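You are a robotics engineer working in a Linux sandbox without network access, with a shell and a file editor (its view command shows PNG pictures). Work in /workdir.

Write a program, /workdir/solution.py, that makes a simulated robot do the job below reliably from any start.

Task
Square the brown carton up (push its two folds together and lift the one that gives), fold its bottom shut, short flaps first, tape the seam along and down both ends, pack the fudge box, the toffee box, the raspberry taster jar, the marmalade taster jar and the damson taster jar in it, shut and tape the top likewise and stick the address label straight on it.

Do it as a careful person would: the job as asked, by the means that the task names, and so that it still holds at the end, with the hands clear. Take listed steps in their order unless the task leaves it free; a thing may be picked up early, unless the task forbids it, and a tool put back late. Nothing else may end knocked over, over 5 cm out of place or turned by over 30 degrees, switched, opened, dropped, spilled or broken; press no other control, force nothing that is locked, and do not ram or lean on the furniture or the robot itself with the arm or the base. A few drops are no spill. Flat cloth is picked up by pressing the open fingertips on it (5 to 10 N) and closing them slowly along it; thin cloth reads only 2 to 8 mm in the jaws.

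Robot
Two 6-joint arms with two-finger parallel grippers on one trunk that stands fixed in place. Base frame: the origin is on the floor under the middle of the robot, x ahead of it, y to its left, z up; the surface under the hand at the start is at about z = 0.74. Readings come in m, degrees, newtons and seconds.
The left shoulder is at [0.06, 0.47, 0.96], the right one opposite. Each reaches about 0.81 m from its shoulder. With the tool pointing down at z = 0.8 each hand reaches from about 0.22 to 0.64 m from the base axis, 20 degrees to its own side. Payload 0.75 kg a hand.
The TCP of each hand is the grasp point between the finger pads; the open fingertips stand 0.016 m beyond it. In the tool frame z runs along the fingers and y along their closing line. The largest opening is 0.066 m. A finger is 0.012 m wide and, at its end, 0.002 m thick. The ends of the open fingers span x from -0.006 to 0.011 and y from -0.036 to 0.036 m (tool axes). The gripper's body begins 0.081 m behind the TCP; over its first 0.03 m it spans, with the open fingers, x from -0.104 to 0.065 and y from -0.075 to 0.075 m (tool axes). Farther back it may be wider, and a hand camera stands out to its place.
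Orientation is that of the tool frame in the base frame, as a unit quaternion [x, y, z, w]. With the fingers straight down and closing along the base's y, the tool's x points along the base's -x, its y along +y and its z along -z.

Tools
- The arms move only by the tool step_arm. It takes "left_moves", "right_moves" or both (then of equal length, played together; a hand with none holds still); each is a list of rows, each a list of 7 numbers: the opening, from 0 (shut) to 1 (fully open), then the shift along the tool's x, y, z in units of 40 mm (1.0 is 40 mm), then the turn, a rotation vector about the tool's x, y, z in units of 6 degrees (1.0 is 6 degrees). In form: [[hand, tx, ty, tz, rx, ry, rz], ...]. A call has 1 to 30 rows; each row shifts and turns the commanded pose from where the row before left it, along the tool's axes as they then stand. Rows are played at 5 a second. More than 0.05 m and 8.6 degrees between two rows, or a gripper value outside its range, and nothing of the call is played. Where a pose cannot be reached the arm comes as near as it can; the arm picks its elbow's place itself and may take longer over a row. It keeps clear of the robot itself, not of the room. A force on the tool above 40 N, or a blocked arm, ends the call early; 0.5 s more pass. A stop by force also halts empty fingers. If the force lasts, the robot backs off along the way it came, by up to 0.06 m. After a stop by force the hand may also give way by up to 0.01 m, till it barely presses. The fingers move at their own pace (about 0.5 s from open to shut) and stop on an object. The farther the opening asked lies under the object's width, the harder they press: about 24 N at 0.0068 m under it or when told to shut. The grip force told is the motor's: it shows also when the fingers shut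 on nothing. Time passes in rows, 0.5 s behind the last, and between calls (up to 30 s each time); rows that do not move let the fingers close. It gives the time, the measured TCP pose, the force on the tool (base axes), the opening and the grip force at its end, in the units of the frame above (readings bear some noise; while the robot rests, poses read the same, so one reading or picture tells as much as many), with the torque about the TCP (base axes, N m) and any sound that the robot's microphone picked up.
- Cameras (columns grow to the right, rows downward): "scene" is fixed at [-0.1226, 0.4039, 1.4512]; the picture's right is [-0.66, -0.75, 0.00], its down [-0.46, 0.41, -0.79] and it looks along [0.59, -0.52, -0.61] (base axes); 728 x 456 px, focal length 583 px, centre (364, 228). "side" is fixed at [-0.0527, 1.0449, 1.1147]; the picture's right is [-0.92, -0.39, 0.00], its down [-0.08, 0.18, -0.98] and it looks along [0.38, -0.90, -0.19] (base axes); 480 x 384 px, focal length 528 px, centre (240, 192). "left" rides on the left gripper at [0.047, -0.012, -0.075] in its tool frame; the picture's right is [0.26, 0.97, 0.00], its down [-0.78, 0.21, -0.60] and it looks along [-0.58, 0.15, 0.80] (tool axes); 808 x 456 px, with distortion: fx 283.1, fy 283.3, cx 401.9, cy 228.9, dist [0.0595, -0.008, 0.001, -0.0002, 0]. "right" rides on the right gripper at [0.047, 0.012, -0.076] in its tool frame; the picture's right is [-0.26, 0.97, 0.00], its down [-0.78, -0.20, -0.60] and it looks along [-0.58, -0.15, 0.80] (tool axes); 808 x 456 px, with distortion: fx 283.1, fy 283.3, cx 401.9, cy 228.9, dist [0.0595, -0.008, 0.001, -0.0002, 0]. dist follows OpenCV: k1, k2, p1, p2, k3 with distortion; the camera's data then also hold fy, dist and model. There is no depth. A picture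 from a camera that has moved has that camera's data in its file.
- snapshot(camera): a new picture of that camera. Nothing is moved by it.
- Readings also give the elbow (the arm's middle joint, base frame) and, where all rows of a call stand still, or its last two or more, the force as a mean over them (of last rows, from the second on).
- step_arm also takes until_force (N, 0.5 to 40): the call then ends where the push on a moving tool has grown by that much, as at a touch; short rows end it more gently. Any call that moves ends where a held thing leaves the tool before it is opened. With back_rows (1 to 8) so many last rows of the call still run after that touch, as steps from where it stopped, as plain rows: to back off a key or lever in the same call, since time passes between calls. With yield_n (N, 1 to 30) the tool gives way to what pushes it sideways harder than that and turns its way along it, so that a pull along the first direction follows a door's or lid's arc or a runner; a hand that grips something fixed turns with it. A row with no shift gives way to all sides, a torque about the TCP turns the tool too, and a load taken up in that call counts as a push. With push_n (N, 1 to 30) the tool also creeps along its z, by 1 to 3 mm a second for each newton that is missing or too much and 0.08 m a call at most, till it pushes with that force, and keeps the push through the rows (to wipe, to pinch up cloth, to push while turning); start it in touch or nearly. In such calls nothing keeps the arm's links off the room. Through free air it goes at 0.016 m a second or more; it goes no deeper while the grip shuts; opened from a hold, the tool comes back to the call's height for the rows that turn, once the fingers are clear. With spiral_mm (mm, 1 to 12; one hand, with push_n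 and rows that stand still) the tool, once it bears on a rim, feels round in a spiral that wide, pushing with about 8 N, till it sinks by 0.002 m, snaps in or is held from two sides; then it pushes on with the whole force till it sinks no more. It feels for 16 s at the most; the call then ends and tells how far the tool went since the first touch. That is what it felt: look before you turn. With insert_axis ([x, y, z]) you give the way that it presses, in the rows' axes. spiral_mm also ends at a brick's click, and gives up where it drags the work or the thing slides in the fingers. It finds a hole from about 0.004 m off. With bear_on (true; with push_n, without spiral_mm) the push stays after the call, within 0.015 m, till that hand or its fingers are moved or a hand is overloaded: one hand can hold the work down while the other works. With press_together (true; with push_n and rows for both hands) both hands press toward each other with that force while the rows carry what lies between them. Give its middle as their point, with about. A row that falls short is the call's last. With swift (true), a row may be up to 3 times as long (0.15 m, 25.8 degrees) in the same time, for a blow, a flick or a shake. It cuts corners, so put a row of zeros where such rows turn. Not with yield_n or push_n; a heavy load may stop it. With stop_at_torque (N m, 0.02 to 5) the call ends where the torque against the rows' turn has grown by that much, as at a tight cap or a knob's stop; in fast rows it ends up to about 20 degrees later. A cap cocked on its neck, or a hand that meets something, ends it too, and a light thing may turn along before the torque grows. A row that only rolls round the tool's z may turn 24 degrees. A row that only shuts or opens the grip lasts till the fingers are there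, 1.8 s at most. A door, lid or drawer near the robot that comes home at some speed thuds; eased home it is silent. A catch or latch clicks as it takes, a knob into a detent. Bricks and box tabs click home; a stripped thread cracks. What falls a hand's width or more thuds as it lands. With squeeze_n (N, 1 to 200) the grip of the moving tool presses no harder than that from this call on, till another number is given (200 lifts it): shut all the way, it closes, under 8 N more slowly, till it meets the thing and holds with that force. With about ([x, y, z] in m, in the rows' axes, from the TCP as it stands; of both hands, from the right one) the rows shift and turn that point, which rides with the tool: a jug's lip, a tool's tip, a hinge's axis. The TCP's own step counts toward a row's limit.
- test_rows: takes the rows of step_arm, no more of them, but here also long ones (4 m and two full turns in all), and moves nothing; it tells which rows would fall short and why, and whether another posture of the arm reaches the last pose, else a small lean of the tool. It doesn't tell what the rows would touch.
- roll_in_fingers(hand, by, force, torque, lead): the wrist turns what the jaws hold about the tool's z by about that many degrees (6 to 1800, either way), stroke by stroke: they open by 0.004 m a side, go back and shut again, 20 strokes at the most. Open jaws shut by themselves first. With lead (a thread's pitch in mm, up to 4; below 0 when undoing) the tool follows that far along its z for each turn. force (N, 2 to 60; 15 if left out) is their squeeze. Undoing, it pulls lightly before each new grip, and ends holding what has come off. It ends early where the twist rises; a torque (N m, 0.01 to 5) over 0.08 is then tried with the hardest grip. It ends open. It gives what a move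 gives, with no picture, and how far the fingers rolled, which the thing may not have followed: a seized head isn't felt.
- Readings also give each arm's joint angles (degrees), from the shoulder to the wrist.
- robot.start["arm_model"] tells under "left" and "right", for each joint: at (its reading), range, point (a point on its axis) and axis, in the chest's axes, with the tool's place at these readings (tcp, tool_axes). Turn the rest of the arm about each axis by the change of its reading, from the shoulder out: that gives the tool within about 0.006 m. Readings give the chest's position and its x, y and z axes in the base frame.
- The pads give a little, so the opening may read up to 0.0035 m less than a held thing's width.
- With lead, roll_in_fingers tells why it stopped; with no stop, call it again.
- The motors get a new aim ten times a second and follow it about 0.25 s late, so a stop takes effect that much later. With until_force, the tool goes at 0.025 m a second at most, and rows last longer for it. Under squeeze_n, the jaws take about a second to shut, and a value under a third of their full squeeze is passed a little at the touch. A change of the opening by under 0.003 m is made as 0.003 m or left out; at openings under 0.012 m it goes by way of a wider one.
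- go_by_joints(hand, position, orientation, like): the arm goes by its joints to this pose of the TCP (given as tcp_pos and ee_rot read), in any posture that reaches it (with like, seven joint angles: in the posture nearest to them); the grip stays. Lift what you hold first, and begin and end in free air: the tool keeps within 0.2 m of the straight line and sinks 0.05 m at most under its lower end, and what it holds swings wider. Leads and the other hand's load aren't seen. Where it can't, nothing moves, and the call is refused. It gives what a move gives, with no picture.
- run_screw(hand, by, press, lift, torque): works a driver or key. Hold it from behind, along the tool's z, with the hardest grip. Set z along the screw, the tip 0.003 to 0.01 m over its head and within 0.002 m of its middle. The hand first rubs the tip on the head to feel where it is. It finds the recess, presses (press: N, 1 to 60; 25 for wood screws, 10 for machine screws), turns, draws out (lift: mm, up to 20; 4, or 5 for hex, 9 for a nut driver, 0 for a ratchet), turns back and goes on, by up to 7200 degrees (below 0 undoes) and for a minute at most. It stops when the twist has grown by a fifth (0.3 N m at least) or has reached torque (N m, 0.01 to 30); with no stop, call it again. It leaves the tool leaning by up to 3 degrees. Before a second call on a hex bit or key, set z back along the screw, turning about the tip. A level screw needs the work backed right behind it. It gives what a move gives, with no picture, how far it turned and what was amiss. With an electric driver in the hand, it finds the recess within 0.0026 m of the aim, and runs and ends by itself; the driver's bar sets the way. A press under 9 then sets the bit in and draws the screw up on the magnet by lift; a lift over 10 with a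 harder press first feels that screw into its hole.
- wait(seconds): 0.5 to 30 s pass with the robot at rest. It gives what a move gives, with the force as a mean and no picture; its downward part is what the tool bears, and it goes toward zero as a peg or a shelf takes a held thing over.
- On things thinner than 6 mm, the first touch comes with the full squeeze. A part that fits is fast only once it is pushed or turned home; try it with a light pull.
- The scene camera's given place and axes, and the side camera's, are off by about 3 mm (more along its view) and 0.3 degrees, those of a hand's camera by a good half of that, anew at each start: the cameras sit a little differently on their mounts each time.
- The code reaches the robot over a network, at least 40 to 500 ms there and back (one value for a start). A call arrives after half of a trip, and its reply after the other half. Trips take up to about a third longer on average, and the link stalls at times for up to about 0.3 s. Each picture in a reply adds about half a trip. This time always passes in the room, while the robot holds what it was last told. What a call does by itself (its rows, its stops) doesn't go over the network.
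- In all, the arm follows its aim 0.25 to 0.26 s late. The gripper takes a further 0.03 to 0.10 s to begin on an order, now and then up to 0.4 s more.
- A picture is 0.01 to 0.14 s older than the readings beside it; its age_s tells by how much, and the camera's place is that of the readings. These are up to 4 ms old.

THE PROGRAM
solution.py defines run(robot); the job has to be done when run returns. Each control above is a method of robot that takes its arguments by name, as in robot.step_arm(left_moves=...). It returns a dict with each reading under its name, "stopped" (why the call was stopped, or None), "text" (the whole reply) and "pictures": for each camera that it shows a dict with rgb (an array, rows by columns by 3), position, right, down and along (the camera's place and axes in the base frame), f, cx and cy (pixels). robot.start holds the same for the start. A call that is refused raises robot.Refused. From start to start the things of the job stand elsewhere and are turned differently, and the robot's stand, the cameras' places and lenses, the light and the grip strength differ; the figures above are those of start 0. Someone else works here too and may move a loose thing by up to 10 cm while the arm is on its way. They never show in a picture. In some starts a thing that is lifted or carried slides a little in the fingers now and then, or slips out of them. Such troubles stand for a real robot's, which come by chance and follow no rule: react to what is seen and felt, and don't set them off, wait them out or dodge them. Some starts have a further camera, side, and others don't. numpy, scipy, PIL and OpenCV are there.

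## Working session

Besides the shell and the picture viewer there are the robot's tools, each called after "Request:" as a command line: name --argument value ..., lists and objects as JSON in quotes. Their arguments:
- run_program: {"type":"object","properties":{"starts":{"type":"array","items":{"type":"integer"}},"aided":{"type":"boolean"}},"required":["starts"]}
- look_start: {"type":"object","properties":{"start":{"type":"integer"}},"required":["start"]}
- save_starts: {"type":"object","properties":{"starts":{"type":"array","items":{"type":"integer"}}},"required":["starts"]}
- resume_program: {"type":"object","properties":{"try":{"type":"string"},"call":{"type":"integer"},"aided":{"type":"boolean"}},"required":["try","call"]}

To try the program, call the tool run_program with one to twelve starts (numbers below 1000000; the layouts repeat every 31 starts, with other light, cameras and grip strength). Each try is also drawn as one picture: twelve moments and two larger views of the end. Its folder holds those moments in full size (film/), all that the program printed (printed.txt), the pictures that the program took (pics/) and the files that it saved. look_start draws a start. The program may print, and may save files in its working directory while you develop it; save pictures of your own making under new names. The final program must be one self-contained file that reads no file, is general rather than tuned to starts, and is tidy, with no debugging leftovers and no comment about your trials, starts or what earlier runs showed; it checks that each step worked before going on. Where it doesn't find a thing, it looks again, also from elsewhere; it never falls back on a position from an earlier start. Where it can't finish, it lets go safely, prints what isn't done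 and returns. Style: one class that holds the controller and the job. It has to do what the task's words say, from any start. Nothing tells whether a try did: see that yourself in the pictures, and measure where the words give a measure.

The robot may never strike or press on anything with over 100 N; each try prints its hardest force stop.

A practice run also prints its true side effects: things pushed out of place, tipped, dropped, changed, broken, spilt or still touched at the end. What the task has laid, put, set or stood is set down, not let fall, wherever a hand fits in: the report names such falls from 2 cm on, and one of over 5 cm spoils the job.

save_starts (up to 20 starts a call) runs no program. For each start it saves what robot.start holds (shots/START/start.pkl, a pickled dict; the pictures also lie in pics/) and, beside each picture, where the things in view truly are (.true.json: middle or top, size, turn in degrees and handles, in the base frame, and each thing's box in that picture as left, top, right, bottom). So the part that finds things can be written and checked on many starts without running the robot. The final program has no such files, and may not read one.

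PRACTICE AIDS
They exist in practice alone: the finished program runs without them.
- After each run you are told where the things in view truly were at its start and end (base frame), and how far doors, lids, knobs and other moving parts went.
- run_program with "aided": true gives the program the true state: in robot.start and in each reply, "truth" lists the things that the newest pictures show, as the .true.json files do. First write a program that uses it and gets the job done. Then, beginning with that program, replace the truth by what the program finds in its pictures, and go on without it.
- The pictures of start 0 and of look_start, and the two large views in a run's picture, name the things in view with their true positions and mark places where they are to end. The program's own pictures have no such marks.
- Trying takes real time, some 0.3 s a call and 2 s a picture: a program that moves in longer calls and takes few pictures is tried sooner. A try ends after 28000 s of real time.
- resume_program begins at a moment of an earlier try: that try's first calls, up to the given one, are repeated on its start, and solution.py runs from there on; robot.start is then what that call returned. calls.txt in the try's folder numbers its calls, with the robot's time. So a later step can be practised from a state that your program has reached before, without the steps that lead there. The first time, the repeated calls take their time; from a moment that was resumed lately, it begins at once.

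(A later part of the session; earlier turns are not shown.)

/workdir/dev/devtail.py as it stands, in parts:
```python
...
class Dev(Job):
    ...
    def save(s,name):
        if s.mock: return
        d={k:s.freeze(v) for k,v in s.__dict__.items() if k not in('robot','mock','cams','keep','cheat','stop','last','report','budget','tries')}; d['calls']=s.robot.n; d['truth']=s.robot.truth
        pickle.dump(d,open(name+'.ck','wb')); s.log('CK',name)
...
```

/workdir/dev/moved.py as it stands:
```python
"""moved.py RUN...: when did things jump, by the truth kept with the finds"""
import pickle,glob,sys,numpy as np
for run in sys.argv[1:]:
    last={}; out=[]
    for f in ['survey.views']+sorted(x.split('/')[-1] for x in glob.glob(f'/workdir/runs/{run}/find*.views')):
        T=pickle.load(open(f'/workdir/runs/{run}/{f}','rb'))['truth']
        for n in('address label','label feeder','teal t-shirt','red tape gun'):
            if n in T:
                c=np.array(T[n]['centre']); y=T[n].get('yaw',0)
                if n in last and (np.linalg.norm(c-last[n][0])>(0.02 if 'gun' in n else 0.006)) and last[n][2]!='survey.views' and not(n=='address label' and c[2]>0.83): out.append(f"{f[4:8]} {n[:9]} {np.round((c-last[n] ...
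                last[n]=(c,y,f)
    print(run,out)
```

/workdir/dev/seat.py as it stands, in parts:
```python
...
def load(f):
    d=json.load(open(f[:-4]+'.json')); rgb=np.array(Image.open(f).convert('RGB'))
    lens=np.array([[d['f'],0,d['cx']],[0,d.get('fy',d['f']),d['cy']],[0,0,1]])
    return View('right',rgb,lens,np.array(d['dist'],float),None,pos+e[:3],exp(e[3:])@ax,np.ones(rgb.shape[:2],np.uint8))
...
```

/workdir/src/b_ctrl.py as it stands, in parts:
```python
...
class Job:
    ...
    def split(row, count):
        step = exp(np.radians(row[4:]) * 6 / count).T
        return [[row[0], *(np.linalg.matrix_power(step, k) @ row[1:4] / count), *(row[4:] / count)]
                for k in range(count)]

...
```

View /workdir/runs/081_start189/film.png

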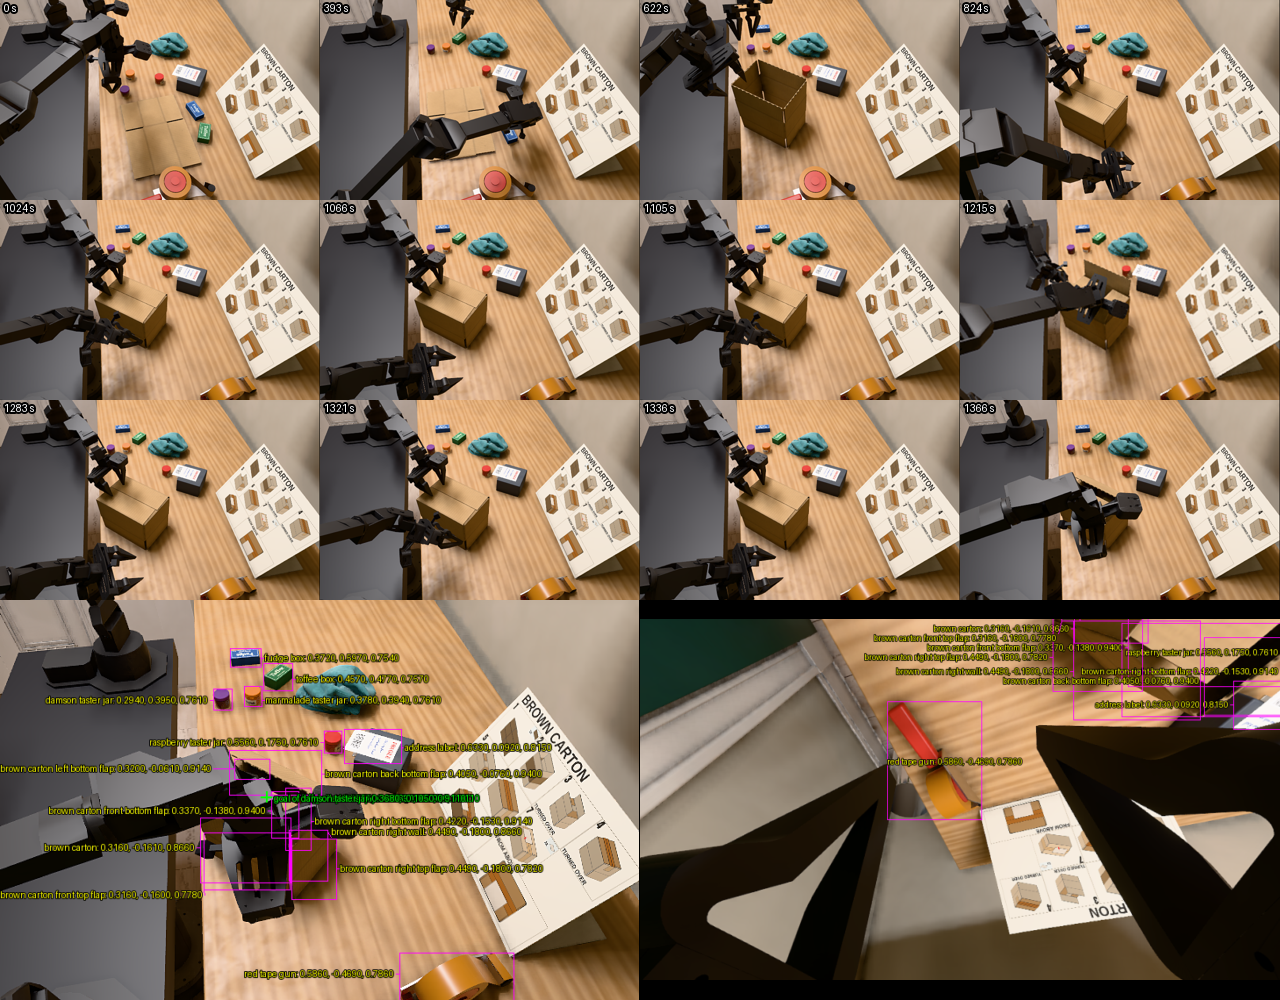

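```bash
cd /workdir; cmp solution.py bak/final_081.py && echo same; wc solution.py; ls runs | tail -15; ls runs/081_start203 runs/081_start203/film
```

```text
same
  2033  13992 113748 solution.py
078_start123
078_start138
078_start151
079_start122
080_start122
081_start187
081_start188
081_start189
081_start191
081_start192
081_start194
081_start198
081_start199
081_start203
081_start215
runs/081_start203:
calls.txt
film
film.png
pics
printed.txt
solution.py

runs/081_start203/film:
00_0s.png
01_100s.png
02_293s.png
03_473s.png
04_699s.png
05_895s.png
06_960s.png
07_1070s.png
08_1231s.png
09_1403s.png
10_1580s.png
11_1587s.png
```

```bash
cd /workdir; python3 -c "
from PIL import Image
im=Image.open('runs/081_start203/film.png'); print(im.size)
im=Image.open('runs/081_start203/film/11_1587s.png'); print(im.size)"; ls runs/081_start203/pics | tail -8; cat runs/081_start203/printed.txt
```

```text
(1280, 1000)
(640, 400)
901_scene.json
901_scene.png
903_left.json
903_left.png
904_right.json
904_right.png
905_scene.json
905_scene.png
The carton is packed, taped and labelled.
```

View /workdir/runs/081_start203/film.png

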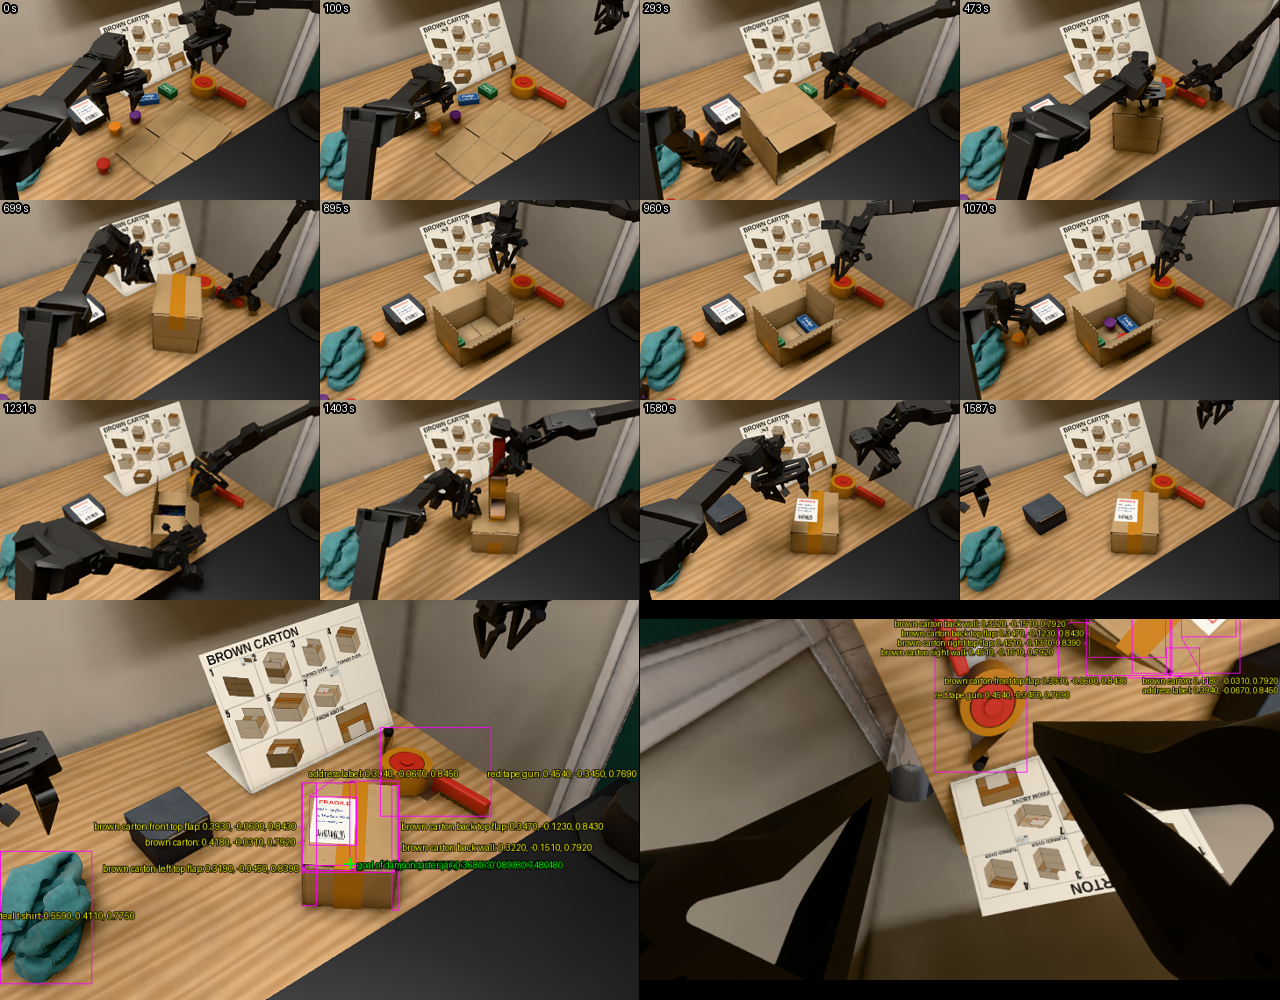

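```bash
cd /workdir; python3 - <<'E'
from PIL import Image, ImageDraw
import glob
S=[203,215,187,188,191,192,194,198,199]
M=Image.new('RGB',(3*480,3*300))
for i,s in enumerate(S):
    f=sorted(glob.glob(f'runs/081_start{s}/film/*.png'))[-1]
    im=Image.open(f).convert('RGB').crop((80,60,560,360))
    ImageDraw.Draw(im).text((4,4),str(s),fill=(255,255,0))
    M.paste(im,((i%3)*480,(i//3)*300))
M.save('pics/a.png')
E
ls runs/081_start203/pics | sed 's/.*_//' | sort | uniq -c; for s in 215 187 188 191 192 194 198 199; do echo $s $(ls runs/081_start$s/pics | grep -c side); done; python3 dev/moved.py runs/081_start* 2>&1 | tail -15
```

```text
     51 left.json
     51 left.png
     56 right.json
     56 right.png
     55 scene.json
     55 scene.png
      1 side.json
      1 side.png
215 2
187 2
188 2
191 2
192 2
194 2
198 2
199 2
Traceback (most recent call last):
  File "/workdir/dev/moved.py", line 6, in <module>
    T=pickle.load(open(f'/workdir/runs/{run}/{f}','rb'))['truth']
                  ~~~~^^^^^^^^^^^^^^^^^^^^^^^^^^^^^^^^^
FileNotFoundError: [Errno 2] No such file or directory: '/workdir/runs/runs/081_start187/survey.views'
```

View /workdir/pics/a.png

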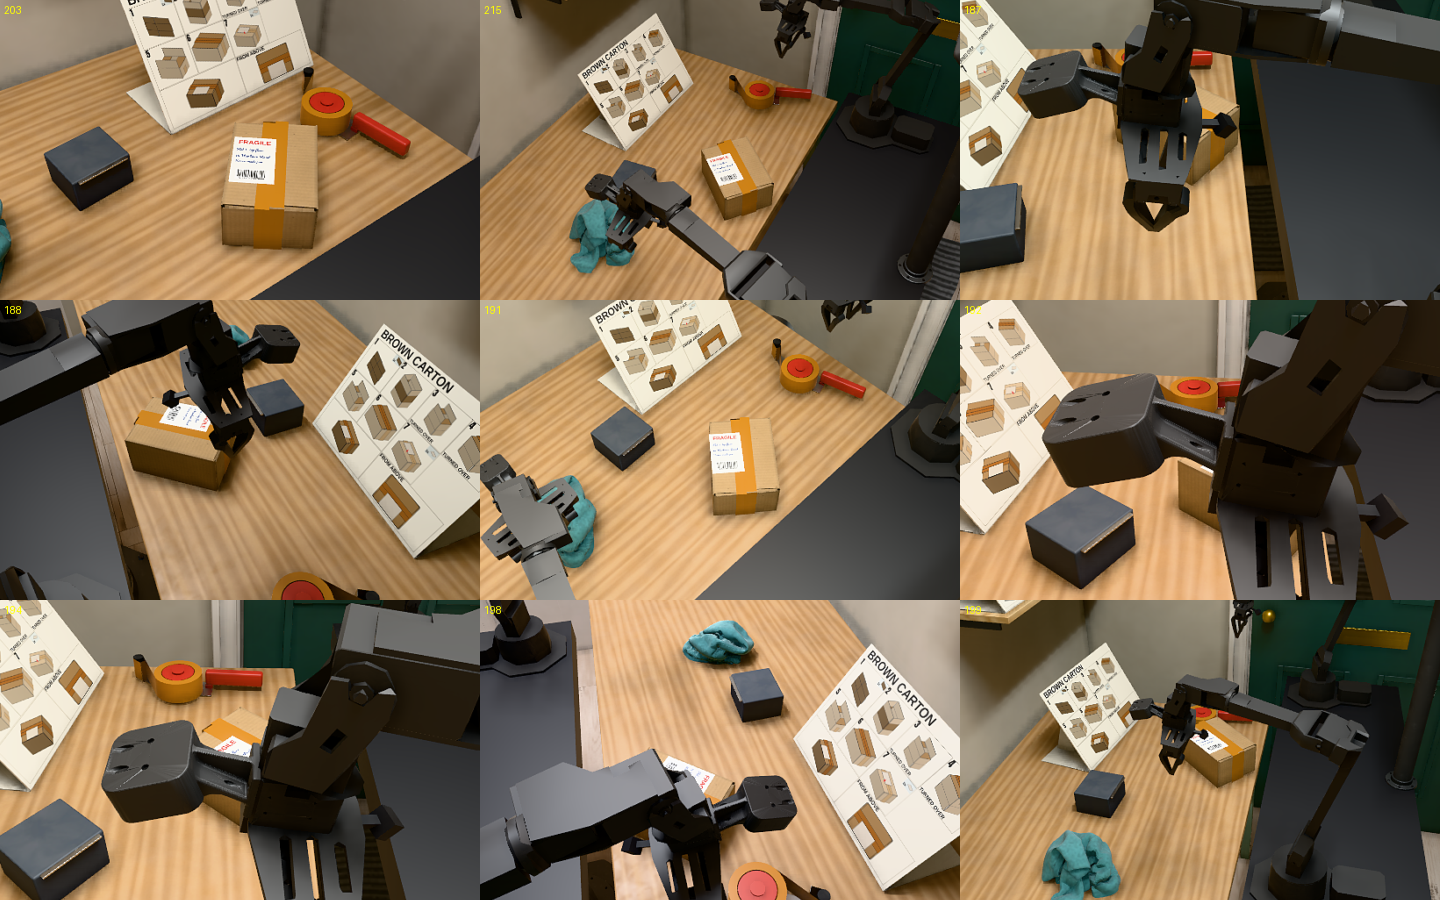

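```bash
cd /workdir; cat src/g_tape.py
```

```text
    # ---------------------------------------------------------------- taping

    def hold_gun(self, twist=0.0):
        self.gun_axes, origin = gun_in_hand(np.r_[twist, self.seat[1:]])
        self.contact['right'], self.load['right'] = origin + self.gun_axes @ ROLLER, origin + GUN @ self.gun_axes.T

    def see_gun(self):
        """Measures by the hand's own camera how the gun lies in the fingers; tells whether it can be used so."""
        self.check_gun()
        (view,), (p, R) = self.pictures('right'), self.pose('right')
        view = view._replace(position=R.T @ (view.position - p), axes=R.T @ view.axes, clear=np.ones_like(view.clear))
        model, doubt = raised(MODELS['tape gun'], -GUN_MIDDLE), np.array([5, 0, 1, 100, 5]) * 1e-4
        fits = [refine([view], model, gun_in_hand, np.array([0, droop, slide, 0, 0.0]), (16, 8, 3), doubt)
                for droop in (0, 8) for slide in (-8, 0, 8)]
        self.seat, edges = max(fits, key=lambda pair: pair[1])
        self.debug('seat', self.seat.round(1), round(edges, 2))
        self.hold_gun()
        return edges > 0.15 and -6 < self.seat[1] < 14 and self.seat[2] > -20

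    def check_gun(self):
        self.check(0.019 < self.width('right') < 0.029, 'the tape gun is not in the fingers')

    def over_gun(self, up, grip):
        """The hand above the gun's place. It tilts as it rises, or its wrist would come straight."""
        home = self.gun_home
        return Aim(home.p + Z * up, turn(np.cross(Z, home.p - shoulder('right')), -up * 130) @ home.R, grip)

    @staticmethod
    def gun_grasp(place, yaw):
        tool = frame([sin(GUN_TILT), 0, -cos(GUN_TILT)], x=X)
        grasps = [Aim(np.r_[place, GUN_MIDDLE] + turn(Z, yaw) @ HANDLE, turn(Z, yaw + askew) @ tool, 0.9) for askew in (0, -3, 3, -6, -9, 6)]
        return max(grasps, key=lambda aim: min(6, leeway(inverse('right', aim.p, aim.R))))

    def take_gun(self):
        for _ in range(4):
            for up in (0.07, 0.035):
                self.gun_home = self.gun_grasp(*self.places['tape gun'])
                self.travel(right=self.over_gun(up, 1.0))
                if self.locate('tape gun', 'right', from_here=True) > 0.012:
                    break
            else:
                break
        self.gun_home, self.gun_place = self.gun_grasp(*self.places['tape gun']), self.gun_place or self.places['tape gun']
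        self.travel(right=self.over_gun(0.035, 0.9))
        self.move(0.08, right=self.gun_home)
        self.settle('right')
        self.grip('right', 0)
        self.check_gun()
        self.held['right'], self.gun_width, self.seat = 'tape gun', self.width('right'), np.zeros(5)
        self.hold_gun()
        self.move(0.08, right=self.over_gun(0.08, 0.0))
        self.mark('gun taken')

    def gun_aim(self, along, up, lean):
        """The roller's middle over the seam; a positive lean points the nose along it."""
        R = turn(Z, self.yaw) @ turn(X, lean) @ np.column_stack([-Z, -Y, -X]) @ self.gun_axes.T
        return Aim(self.on_carton(along, 0, up) - R @ self.contact['right'], R, 0.0)

    def dab(self, stretch, harder):
        """Presses the roller on place after place; rolled under load, the gun would slip.

        It still twists a little, and prises the jaws apart by as much."""
        normal, across = self.way(np.sign(stretch.along), 0, 0) if stretch.along else -Z, self.way(0, 1, 0)
        press, sense, sunk, aside = self.way(stretch.along, 0, -stretch.down) * harder, -1 if stretch.along < 0 else 1, 0.0, 0.0
        for place in stretch.places:
            for _ in range(3):
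                aim = shifted(self.gun_aim(*place), normal * sunk + across * aside, push=press / 12)
                self.move(0.05, hold=2, right=[aim, aim, aim._replace(push=press)])
                self.note(place)
                self.check_gun()
                meant = aim.p + aim.R @ self.contact['right'] - across * aside
                self.hold_gun(sense * 6.5 * max(0.0, (self.width('right') - self.gun_width) * 1000 - 0.1) ** 0.72)
                astray = self.point('right', self.contact['right']) - meant
                sunk, aside = np.clip(sunk + astray @ normal, -0.015, 0.01), np.clip(aside - astray @ across / 2, -0.012, 0.012)
                self.move(right=aim)
                if abs(astray @ normal) < 0.004 and abs(astray[2]) < 0.009:
                    break
        self.move(0.05, right=shifted(self.aim['right'], -normal * 0.008, push=(0, 0, 0)))

    def tape_stretch(self, stretch):
        """Dabs until the tape has been heard to come off the roll as often as it should."""
        self.move(0.05, right=[self.gun_aim(*place) for place in stretch.way])
        for harder in (1, 1.15, 1.3):
            self.check(self.see_gun(), 'the tape gun has slipped in the fingers')
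            self.move(0.05, right=self.gun_aim(*stretch.way[-1]))
            self.settle('right')
            self.rips = 0
            self.dab(stretch, harder)
            self.debug('rips', self.rips, 'of', stretch.rips)
            if self.rips >= stretch.rips - (harder > 1.2):
                return
        self.return_gun()
        raise Mishap('the tape does not stick')

    def hold_flaps(self, aim):
        self.held['left'], self.weight = 'flaps', aim
        self.move(0.08, left=aim)

    def beside_seam(self, force=0.0):
        return self.push_aim('far', 90, 0.02, 0.03, self.tool(32, 10, 0), 0.0, force)

    def step_aside(self):
        """The left hand leaves the seam, which the tape now holds, and steadies the carton by its far flap."""
        left, beside = self.weight._replace(push=(0, 0, 0)), self.beside_seam()
        self.move(left=[left, shifted(left, self.way(0.03, 0, 0.04)), shifted(left, self.way(0.03, 0.08, 0.04)), shifted(beside, Z * 0.04), beside])
        self.hold_flaps(self.beside_seam(10))

    def tape_on(self):
        """Tapes the stretches that are left: up the first end, along the top and down the last end."""
        self.hold_flaps(self.weight)
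        if self.held['right'] and not self.see_gun():
            self.return_gun()
        if not self.held['right']:
            self.take_gun()
            self.check(self.see_gun(), 'the tape gun has slipped in the fingers')
        along, up, lean = self.untaped[0].way[0]
        self.travel(right=self.gun_aim(along, up + 0.025 * (up > 0), lean))
        while self.untaped:
            if len(self.untaped) == 2 and self.weight.grip:
                self.step_aside()
            self.tape_stretch(self.untaped[0])
            self.mark(f'stretch {len(self.untaped)}')
            self.untaped.pop(0)

    def return_gun(self):
        """Lays the gun down where it was; its nose touches first, and it turns level in the fingers."""
        if not self.held['right']:
            self.take_gun()
        self.gun_home = self.gun_grasp(*self.gun_place)
        self.travel(right=self.over_gun(0.08, 0.0))
        self.see_gun()
        slid = self.gun_home.R @ self.gun_axes @ X * self.seat[2] / 1000 * [1, 1, 0]
        self.move(0.08, right=shifted(self.over_gun(0.04, 0.0), slid))
        self.settle('right')
        self.move(0.03, right=shifted(self.gun_home, slid, grip=0.0), hold=2)
        self.mark('gun down')
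        self.let_go('right', 0.8)
        self.record('tape gun', *self.gun_place)
        self.move(0.08, right=self.over_gun(0.07, 1.0))
        self.check(self.locate('tape gun', 'right', from_here=True) < 0.03, 'the tape gun is not in its place')

    def put_gun_away(self):
        """If it has fallen so that it cannot be taken up again, the rest of the job goes on without it."""
        try:
            if self.held['right'] or np.linalg.norm(self.places['tape gun'][0] - self.gun_place[0]) > 0.03:
                self.attempt(self.return_gun)
        except Mishap as mishap:
            self.recover(mishap)
            self.check(not self.held['right'], 'the tape gun cannot be laid down')
            self.undone = ['laying the tape gun back']

    def tape(self):
        try:
            self.attempt(self.tape_on, 4)
            self.move(0.08, right=[self.gun_aim(*place) for place in ((END + 0.02, -0.02, -50), (END + 0.035, 0.04, -15), (0.1, 0.08, 0))])
            self.hold_gun()
        finally:
            self.held['left'] = None
        left = self.weight._replace(push=(0, 0, 0))
        self.move(left=[left, shifted(left, self.way(0, 0.02, 0.06))])

    def taped_share(self):
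        """How much of the seam the tape is seen to cover; its colour is deeper than the board's."""
        views = self.locate_carton()
        points = [[self.on_carton(along, across, 0.002) for along in np.linspace(-0.095, 0.095, 12)] for across in (-0.01, 0.01, -0.05, 0.05)]
        saturation = top_view(views, np.array(points))[1]
        return np.mean(saturation[:2].min(0) - saturation[2:].max(0) > 0.1)

    def seal(self):
        """Folds the upper flaps shut, unless tape holds them already, and tapes what is left of the seam."""
        if self.held['right']:
            self.put_gun_away()
        share = self.taped_share() if self.flaps['far'] == 90 else 0
        if share < 0.15:
            self.locate_carton(*LONG)
            self.shut()
            self.untaped, self.weight = list(STRETCHES), self.aim['left']
            self.mark('seal')
        elif self.untaped or share < 0.7:
            self.travel(left=shifted(self.beside_seam(), Z * 0.04))
            self.untaped, self.weight = self.untaped or list(STRETCHES), self.beside_seam(10)
        if self.untaped:
            self.tape()
        self.put_gun_away()
        self.check(self.taped_share() >= 0.7, 'the tape does not cover the seam')
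        self.mark('taped')
```

```bash
cd /workdir; cat src/k_main.py; cat dev/pic.py; head -5 runs/081_start192/calls.txt | cut -c1-250; wc -l runs/081_start192/calls.txt; ls runs/081_start192/pics | grep png | tr '\n' ' '
```

```text
    # ---------------------------------------------------------------- the job

    def recover(self, mishap):
        """Backs the hands off, puts back what they carry and looks for what they have lost."""
        print(f'Mishap: {mishap}.')
        lost = []
        if self.labelled:
            self.held['left'] = None
        for hand, name in self.held.items():
            width = GOODS[name].size[1] if name in GOODS else 0.024 if name == 'tape gun' else None
            if width and abs(self.width(hand) - width) > 0.006:
                lost.append(name)
                place = self.pose(hand)[0] if name in GOODS else self.point(hand, gun_in_hand(self.seat)[1])
                self.record(name, place, self.places[name][1])
                self.held[hand] = None
            if not self.held[hand]:
                self.let_go(hand, min(1.0, self.aim[hand].grip + 0.3))
            if self.held[hand] != 'flaps':
                self.back_off(hand)
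        for hand, name in self.held.items():
            if name in GOODS:
                self.put(hand, self.taken_from[hand], [shifted(self.taken_from[hand], Z * 0.07)])
        for name in lost:
            with contextlib.suppress(Mishap):
                self.locate(name, *self.free_hands())
            if name in GOODS and self.in_carton(self.places[name][0]):
                self.count_packed(name)

    def back_off(self, hand):
        aim = self.aim[hand]._replace(push=(0, 0, 0))
        away = self.gun_axes[:, 0] if self.held[hand] == 'tape gun' else Z
        back = shifted(aim, -aim.R @ away * 0.015)
        way = [back, self.above(hand, back, 0.05)][:1 + (aim.p[2] < 0.97)]
        self.move(0.08, **{hand: [aim, *itertools.takewhile(lambda a: leeway(inverse(hand, a.p, a.R)) > -2, way)]})

    def attempt(self, step, tries=3):
        last = None
        for _ in range(tries):
            try:
                if last:
                    self.recover(last)
                return step()
            except Mishap as mishap:
                last = mishap
        raise last

    def prepare(self):
        self.choose_workplace()
        self.slide_flat()
        self.keep_out = [self.workplace]
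        self.arrange(self.hard_to_pack)
        if any(map(self.hard_to_pack, GOODS)):
            self.keep_out.append(slab((0, 1), (-1, 0), (TABLE, 1)))     # the right hand's side is too crowded
            self.arrange(self.hard_to_pack)

    def square_up(self):
        if not self.opened:
            self.slide_flat()
            self.open_flat()

    def turn_upright(self):
        if self.rim[2] == UPRIGHT:
            return
        self.locate_carton()
        if abs(self.yaw) > 8 or abs(self.rim[1] - self.turning[1]) > 0.02:
            self.square_on()
            self.locate_carton()
            self.check(abs(self.yaw) < 8, 'the carton does not face the hands')
        self.turn_over()

    def pack(self):
        while self.unpacked():
            self.attempt(self.pack_next, 5)

    def withdraw(self):
        self.travel(**{h: self.rest_aim(h) for h in HANDS})

    def give_up(self, mishap):
        """Sets down what the hands hold and takes them clear, as far as they will go."""
        self.held['left'] = None if self.held['left'] == 'flaps' else self.held['left']
        for step in (lambda: self.recover(mishap), lambda: self.held['right'] and self.return_gun(), self.withdraw):
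                step()

    def steps(self):
        return [('finding the things', self.study), ('making room', self.prepare), ('squaring the carton up', self.square_up),
                ('standing it on end', self.stand_up), ('shutting and taping its bottom', self.seal),
                ('turning it upright', self.turn_upright), ('opening its top', self.flare), ('packing', self.pack),
                ('shutting and taping its top', self.seal), ('sticking the label on', self.stick_label),
                ('taking the hands clear', self.withdraw)]

    def work(self):
        steps = self.steps()
        for number, (_, step) in enumerate(steps):
            try:
                self.attempt(step)
            except Exception as mishap:
                self.give_up(mishap)
                self.undone += [task for task, _ in steps[number:]]
                break
        print(f"Not done: {', '.join(self.undone)}." if self.undone else 'The carton is packed, taped and labelled.')


def run(robot):
    Job(robot).work()
"""pic.py RUN call[:cam] ... -> file names of the last picture taken at or before each call"""
import sys,glob,os
run=sys.argv[1]; L=[l.split() for l in open(f'/workdir/runs/{run}/calls.txt') if l[0].isdigit()]
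files=sorted(glob.glob(f'/workdir/runs/{run}/pics/*.png'),key=lambda f:int(os.path.basename(f).split('_')[0]))
snaps=[int(l[0]) for l in L if l[-1]=='snapshot'][-len(files):]; files=files[-len(snaps):]
for a in sys.argv[2:]:
    c,_,cam=a.partition(':'); print([f for s,f in zip(snaps,files) if s<=int(c) and f.endswith((cam or 'scene')+'.png')][-1])
1 4.9 s step_arm
2 5.8 s step_arm
3 6.1 s snapshot
4 6.5 s snapshot
5 6.8 s snapshot
872 runs/081_start192/calls.txt
000_left.png 000_right.png 000_scene.png 000_side.png 004_left.png 005_right.png 006_scene.png 009_left.png 010_right.png 014_left.png 015_right.png 019_left.png 020_right.png 023_left.png 024_right.png 026_scene.png 029_left.png 030_right.png 034_left.png 035_right.png 039_left.png 040_right.png 043_left.png 045_right.png 046_scene.png 050_left.png 051_scene.png 055_left.png 056_scene.png 074_left.png 075_scene.png 079_left.png 080_scene.png 102_left.png 103_scene.png 107_left.png 108_scene.png 126_left.png 127_right.png 128_scene.png 135_left.png 136_right.png 137_scene.png 140_right.png 141_scene.png 154_right.png 155_scene.png 158_right.png 159_scene.png 169_right.png 170_scene.png 173_left.png 174_right.png 175_scene.png 191_left.png 192_right.png 193_scene.png 204_left.png 205_right.png 206_scene.png 209_left.png 210_right.png 211_scene.png 225_left.png 226_right.png 227_scene.png 265_right.png 266_scene.png 269_right.png 270_scene.png 279_right.png 285_right.png 305_right.png 325_right.png 363_right.png 397_right.png 406_right.png 407_scene.png 410_left.png 411_right.png 412_scene.png 415_left.png 416_right.png 417_scene.png 426_left.png 427_right.png 428_scene.png 447_left.png 448_right.png 449_scene.png 463_left.png 464_right.png 465_scene.png 468_left.png 469_right.png 470_scene.png 473_right.png 474_scene.png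 481_right.png 482_scene.png 502_left.png 503_right.png 504_scene.png 507_right.png 508_scene.png 512_right.png 513_scene.png 532_left.png 533_right.png 534_scene.png 537_left.png 538_scene.png 545_left.png 546_scene.png 567_left.png 568_right.png 569_scene.png 572_left.png 573_scene.png 580_left.png 581_scene.png 600_left.png 601_right.png 602_scene.png 605_left.png 606_scene.png 612_left.png 613_scene.png 629_left.png 630_right.png 631_scene.png 643_left.png 644_right.png 645_scene.png 663_left.png 664_right.png 665_scene.png 700_right.png 701_scene.png 704_right.png 705_scene.png 713_right.png 718_right.png 738_right.png 773_right.png 808_right.png 844_right.png 853_right.png 854_scene.png 857_left.png 858_right.png 859_scene.png 862_left.png 863_scene.png 866_left.png 867_right.png 868_scene.png 874_left.png 875_right.png 876_scene.png 906_left.png 907_right.png 908_scene.png 910_left.png 911_right.png 912_scene.png 
```

```bash
cd /workdir; cat runs/081_start192/pics/910_left.json; cat > dev/verify.py <<'E'
"""verify.py RUN start... -> pics/a.png: per start, the carton after the bottom is taped (3 views) and at the end (3 views)"""
import sys,glob,os,json,numpy as np
from PIL import Image, ImageDraw
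run=sys.argv[1]; S=sys.argv[2:]
W,H=250,200
M=Image.new('RGB',(6*W,len(S)*H))
for r,s in enumerate(S):
    F=sorted(glob.glob(f'runs/{run}_start{s}/pics/*.png'),key=lambda f:int(os.path.basename(f).split('_')[0]))
    cams=''.join({'left':'l','right':'r','scene':'s','side':'x'}[f[:-4].split('_')[-1]] for f in F)
    i=cams.index('rrrrr'); i=cams.index('lrs',i)
    j=cams.rindex('lrs')
    for c,f in enumerate(F[i:i+3]+F[j:j+3]):
        d=json.load(open(f[:-4]+'.json')); im=Image.open(f).convert('RGB')
        v=np.array([0.37,-0.08,0.81])-d['position']
        x,y,z=v@d['right'],v@d['down'],v@d['along']
        u,w=d['cx']+d['f']*x/z,d['cy']+d['f']*y/z
        k=d['f']*0.19/z
        t=im.crop((int(u-k),int(w-k*.8),int(u+k),int(w+k*.8))).resize((W,H),Image.LANCZOS)
        ImageDraw.Draw(t).text((3,3),f'{s} {os.path.basename(f)[:-4]}',fill=(255,255,0))
        M.paste(t,(c*W,r*H))
M.save('pics/a.png')
E
python3 dev/verify.py 081 203 215 187 188 191
```

```text
{"position": [0.2479, 0.0646, 1.0901], "right": [0.387, 0.8102, -0.4404], "down": [0.7798, -0.0328, 0.6251], "along": [0.492, -0.5854, -0.6445], "f": 283.1, "cx": 401.9, "cy": 228.9, "fy": 283.3, "dist": [0.0595, -0.008, 0.001, -0.0002, 0], "model": "radial", "age_s": 0.02}
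```

View /workdir/pics/a.png

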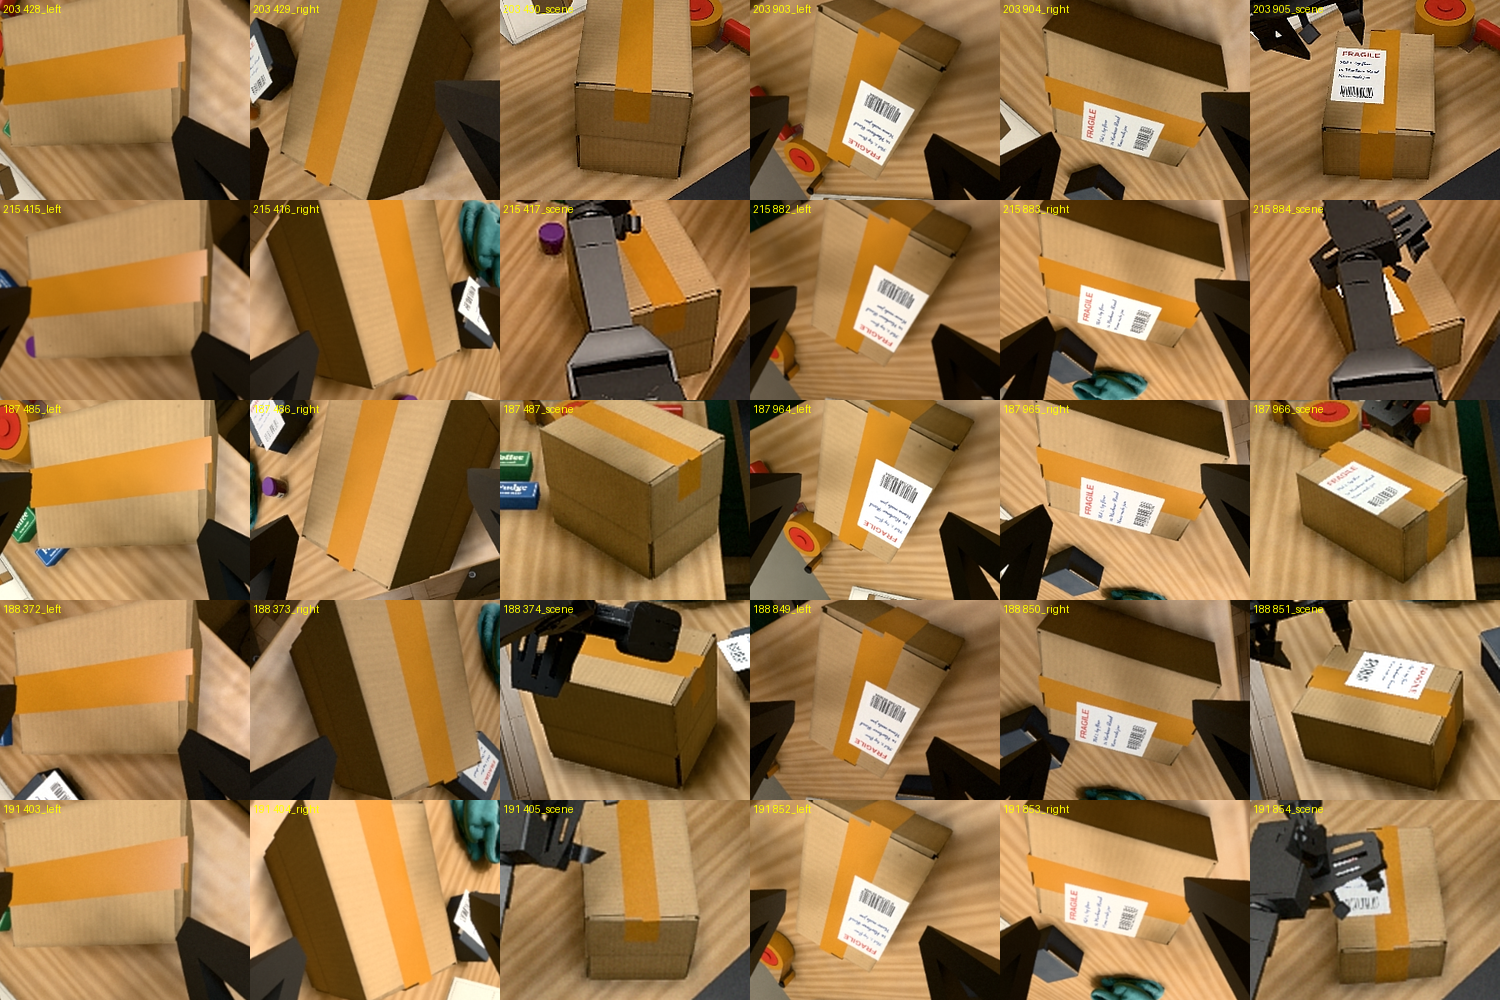

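```bash
cd /workdir; python3 dev/verify.py 081 192 194 198 199; for s in 203 215 187 188 191 192 194 198 199 189; do echo "== $s"; cat runs/081_start$s/printed.txt; done
```

```text
== 203
The carton is packed, taped and labelled.
== 215
The carton is packed, taped and labelled.
== 187
The carton is packed, taped and labelled.
== 188
The carton is packed, taped and labelled.
== 191
The carton is packed, taped and labelled.
== 192
Mishap: the fingertip has missed the fudge box.
The carton is packed, taped and labelled.
== 194
Mishap: the tape gun has slipped in the fingers.
The carton is packed, taped and labelled.
== 198
The carton is packed, taped and labelled.
== 199
The carton is packed, taped and labelled.
== 189
Mishap: stopped in row 4 (left hand): the held thing left the tool; the commanded pose is now the measured one.
Mishap: stopped in row 4 (left hand): the held thing left the tool; the commanded pose is now the measured one.
Mishap: stopped in row 5 (right hand): the held thing left the tool; the commanded pose is now the measured one.
Mishap: the tape gun is nowhere to be seen.
Mishap: the tape gun is nowhere to be seen.
Mishap: the tape gun is nowhere to be seen.
Mishap: the tape gun is nowhere to be seen.
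Mishap: the tape gun is nowhere to be seen.
Mishap: the tape gun is nowhere to be seen.
Mishap: the tape gun is nowhere to be seen.
Mishap: the tape gun is nowhere to be seen.
Mishap: the tape gun is nowhere to be seen.
Mishap: the tape gun is nowhere to be seen.
Mishap: the tape gun is nowhere to be seen.
Not done: shutting and taping its bottom, turning it upright, opening its top, packing, shutting and taping its top, sticking the label on, taking the hands clear.
```

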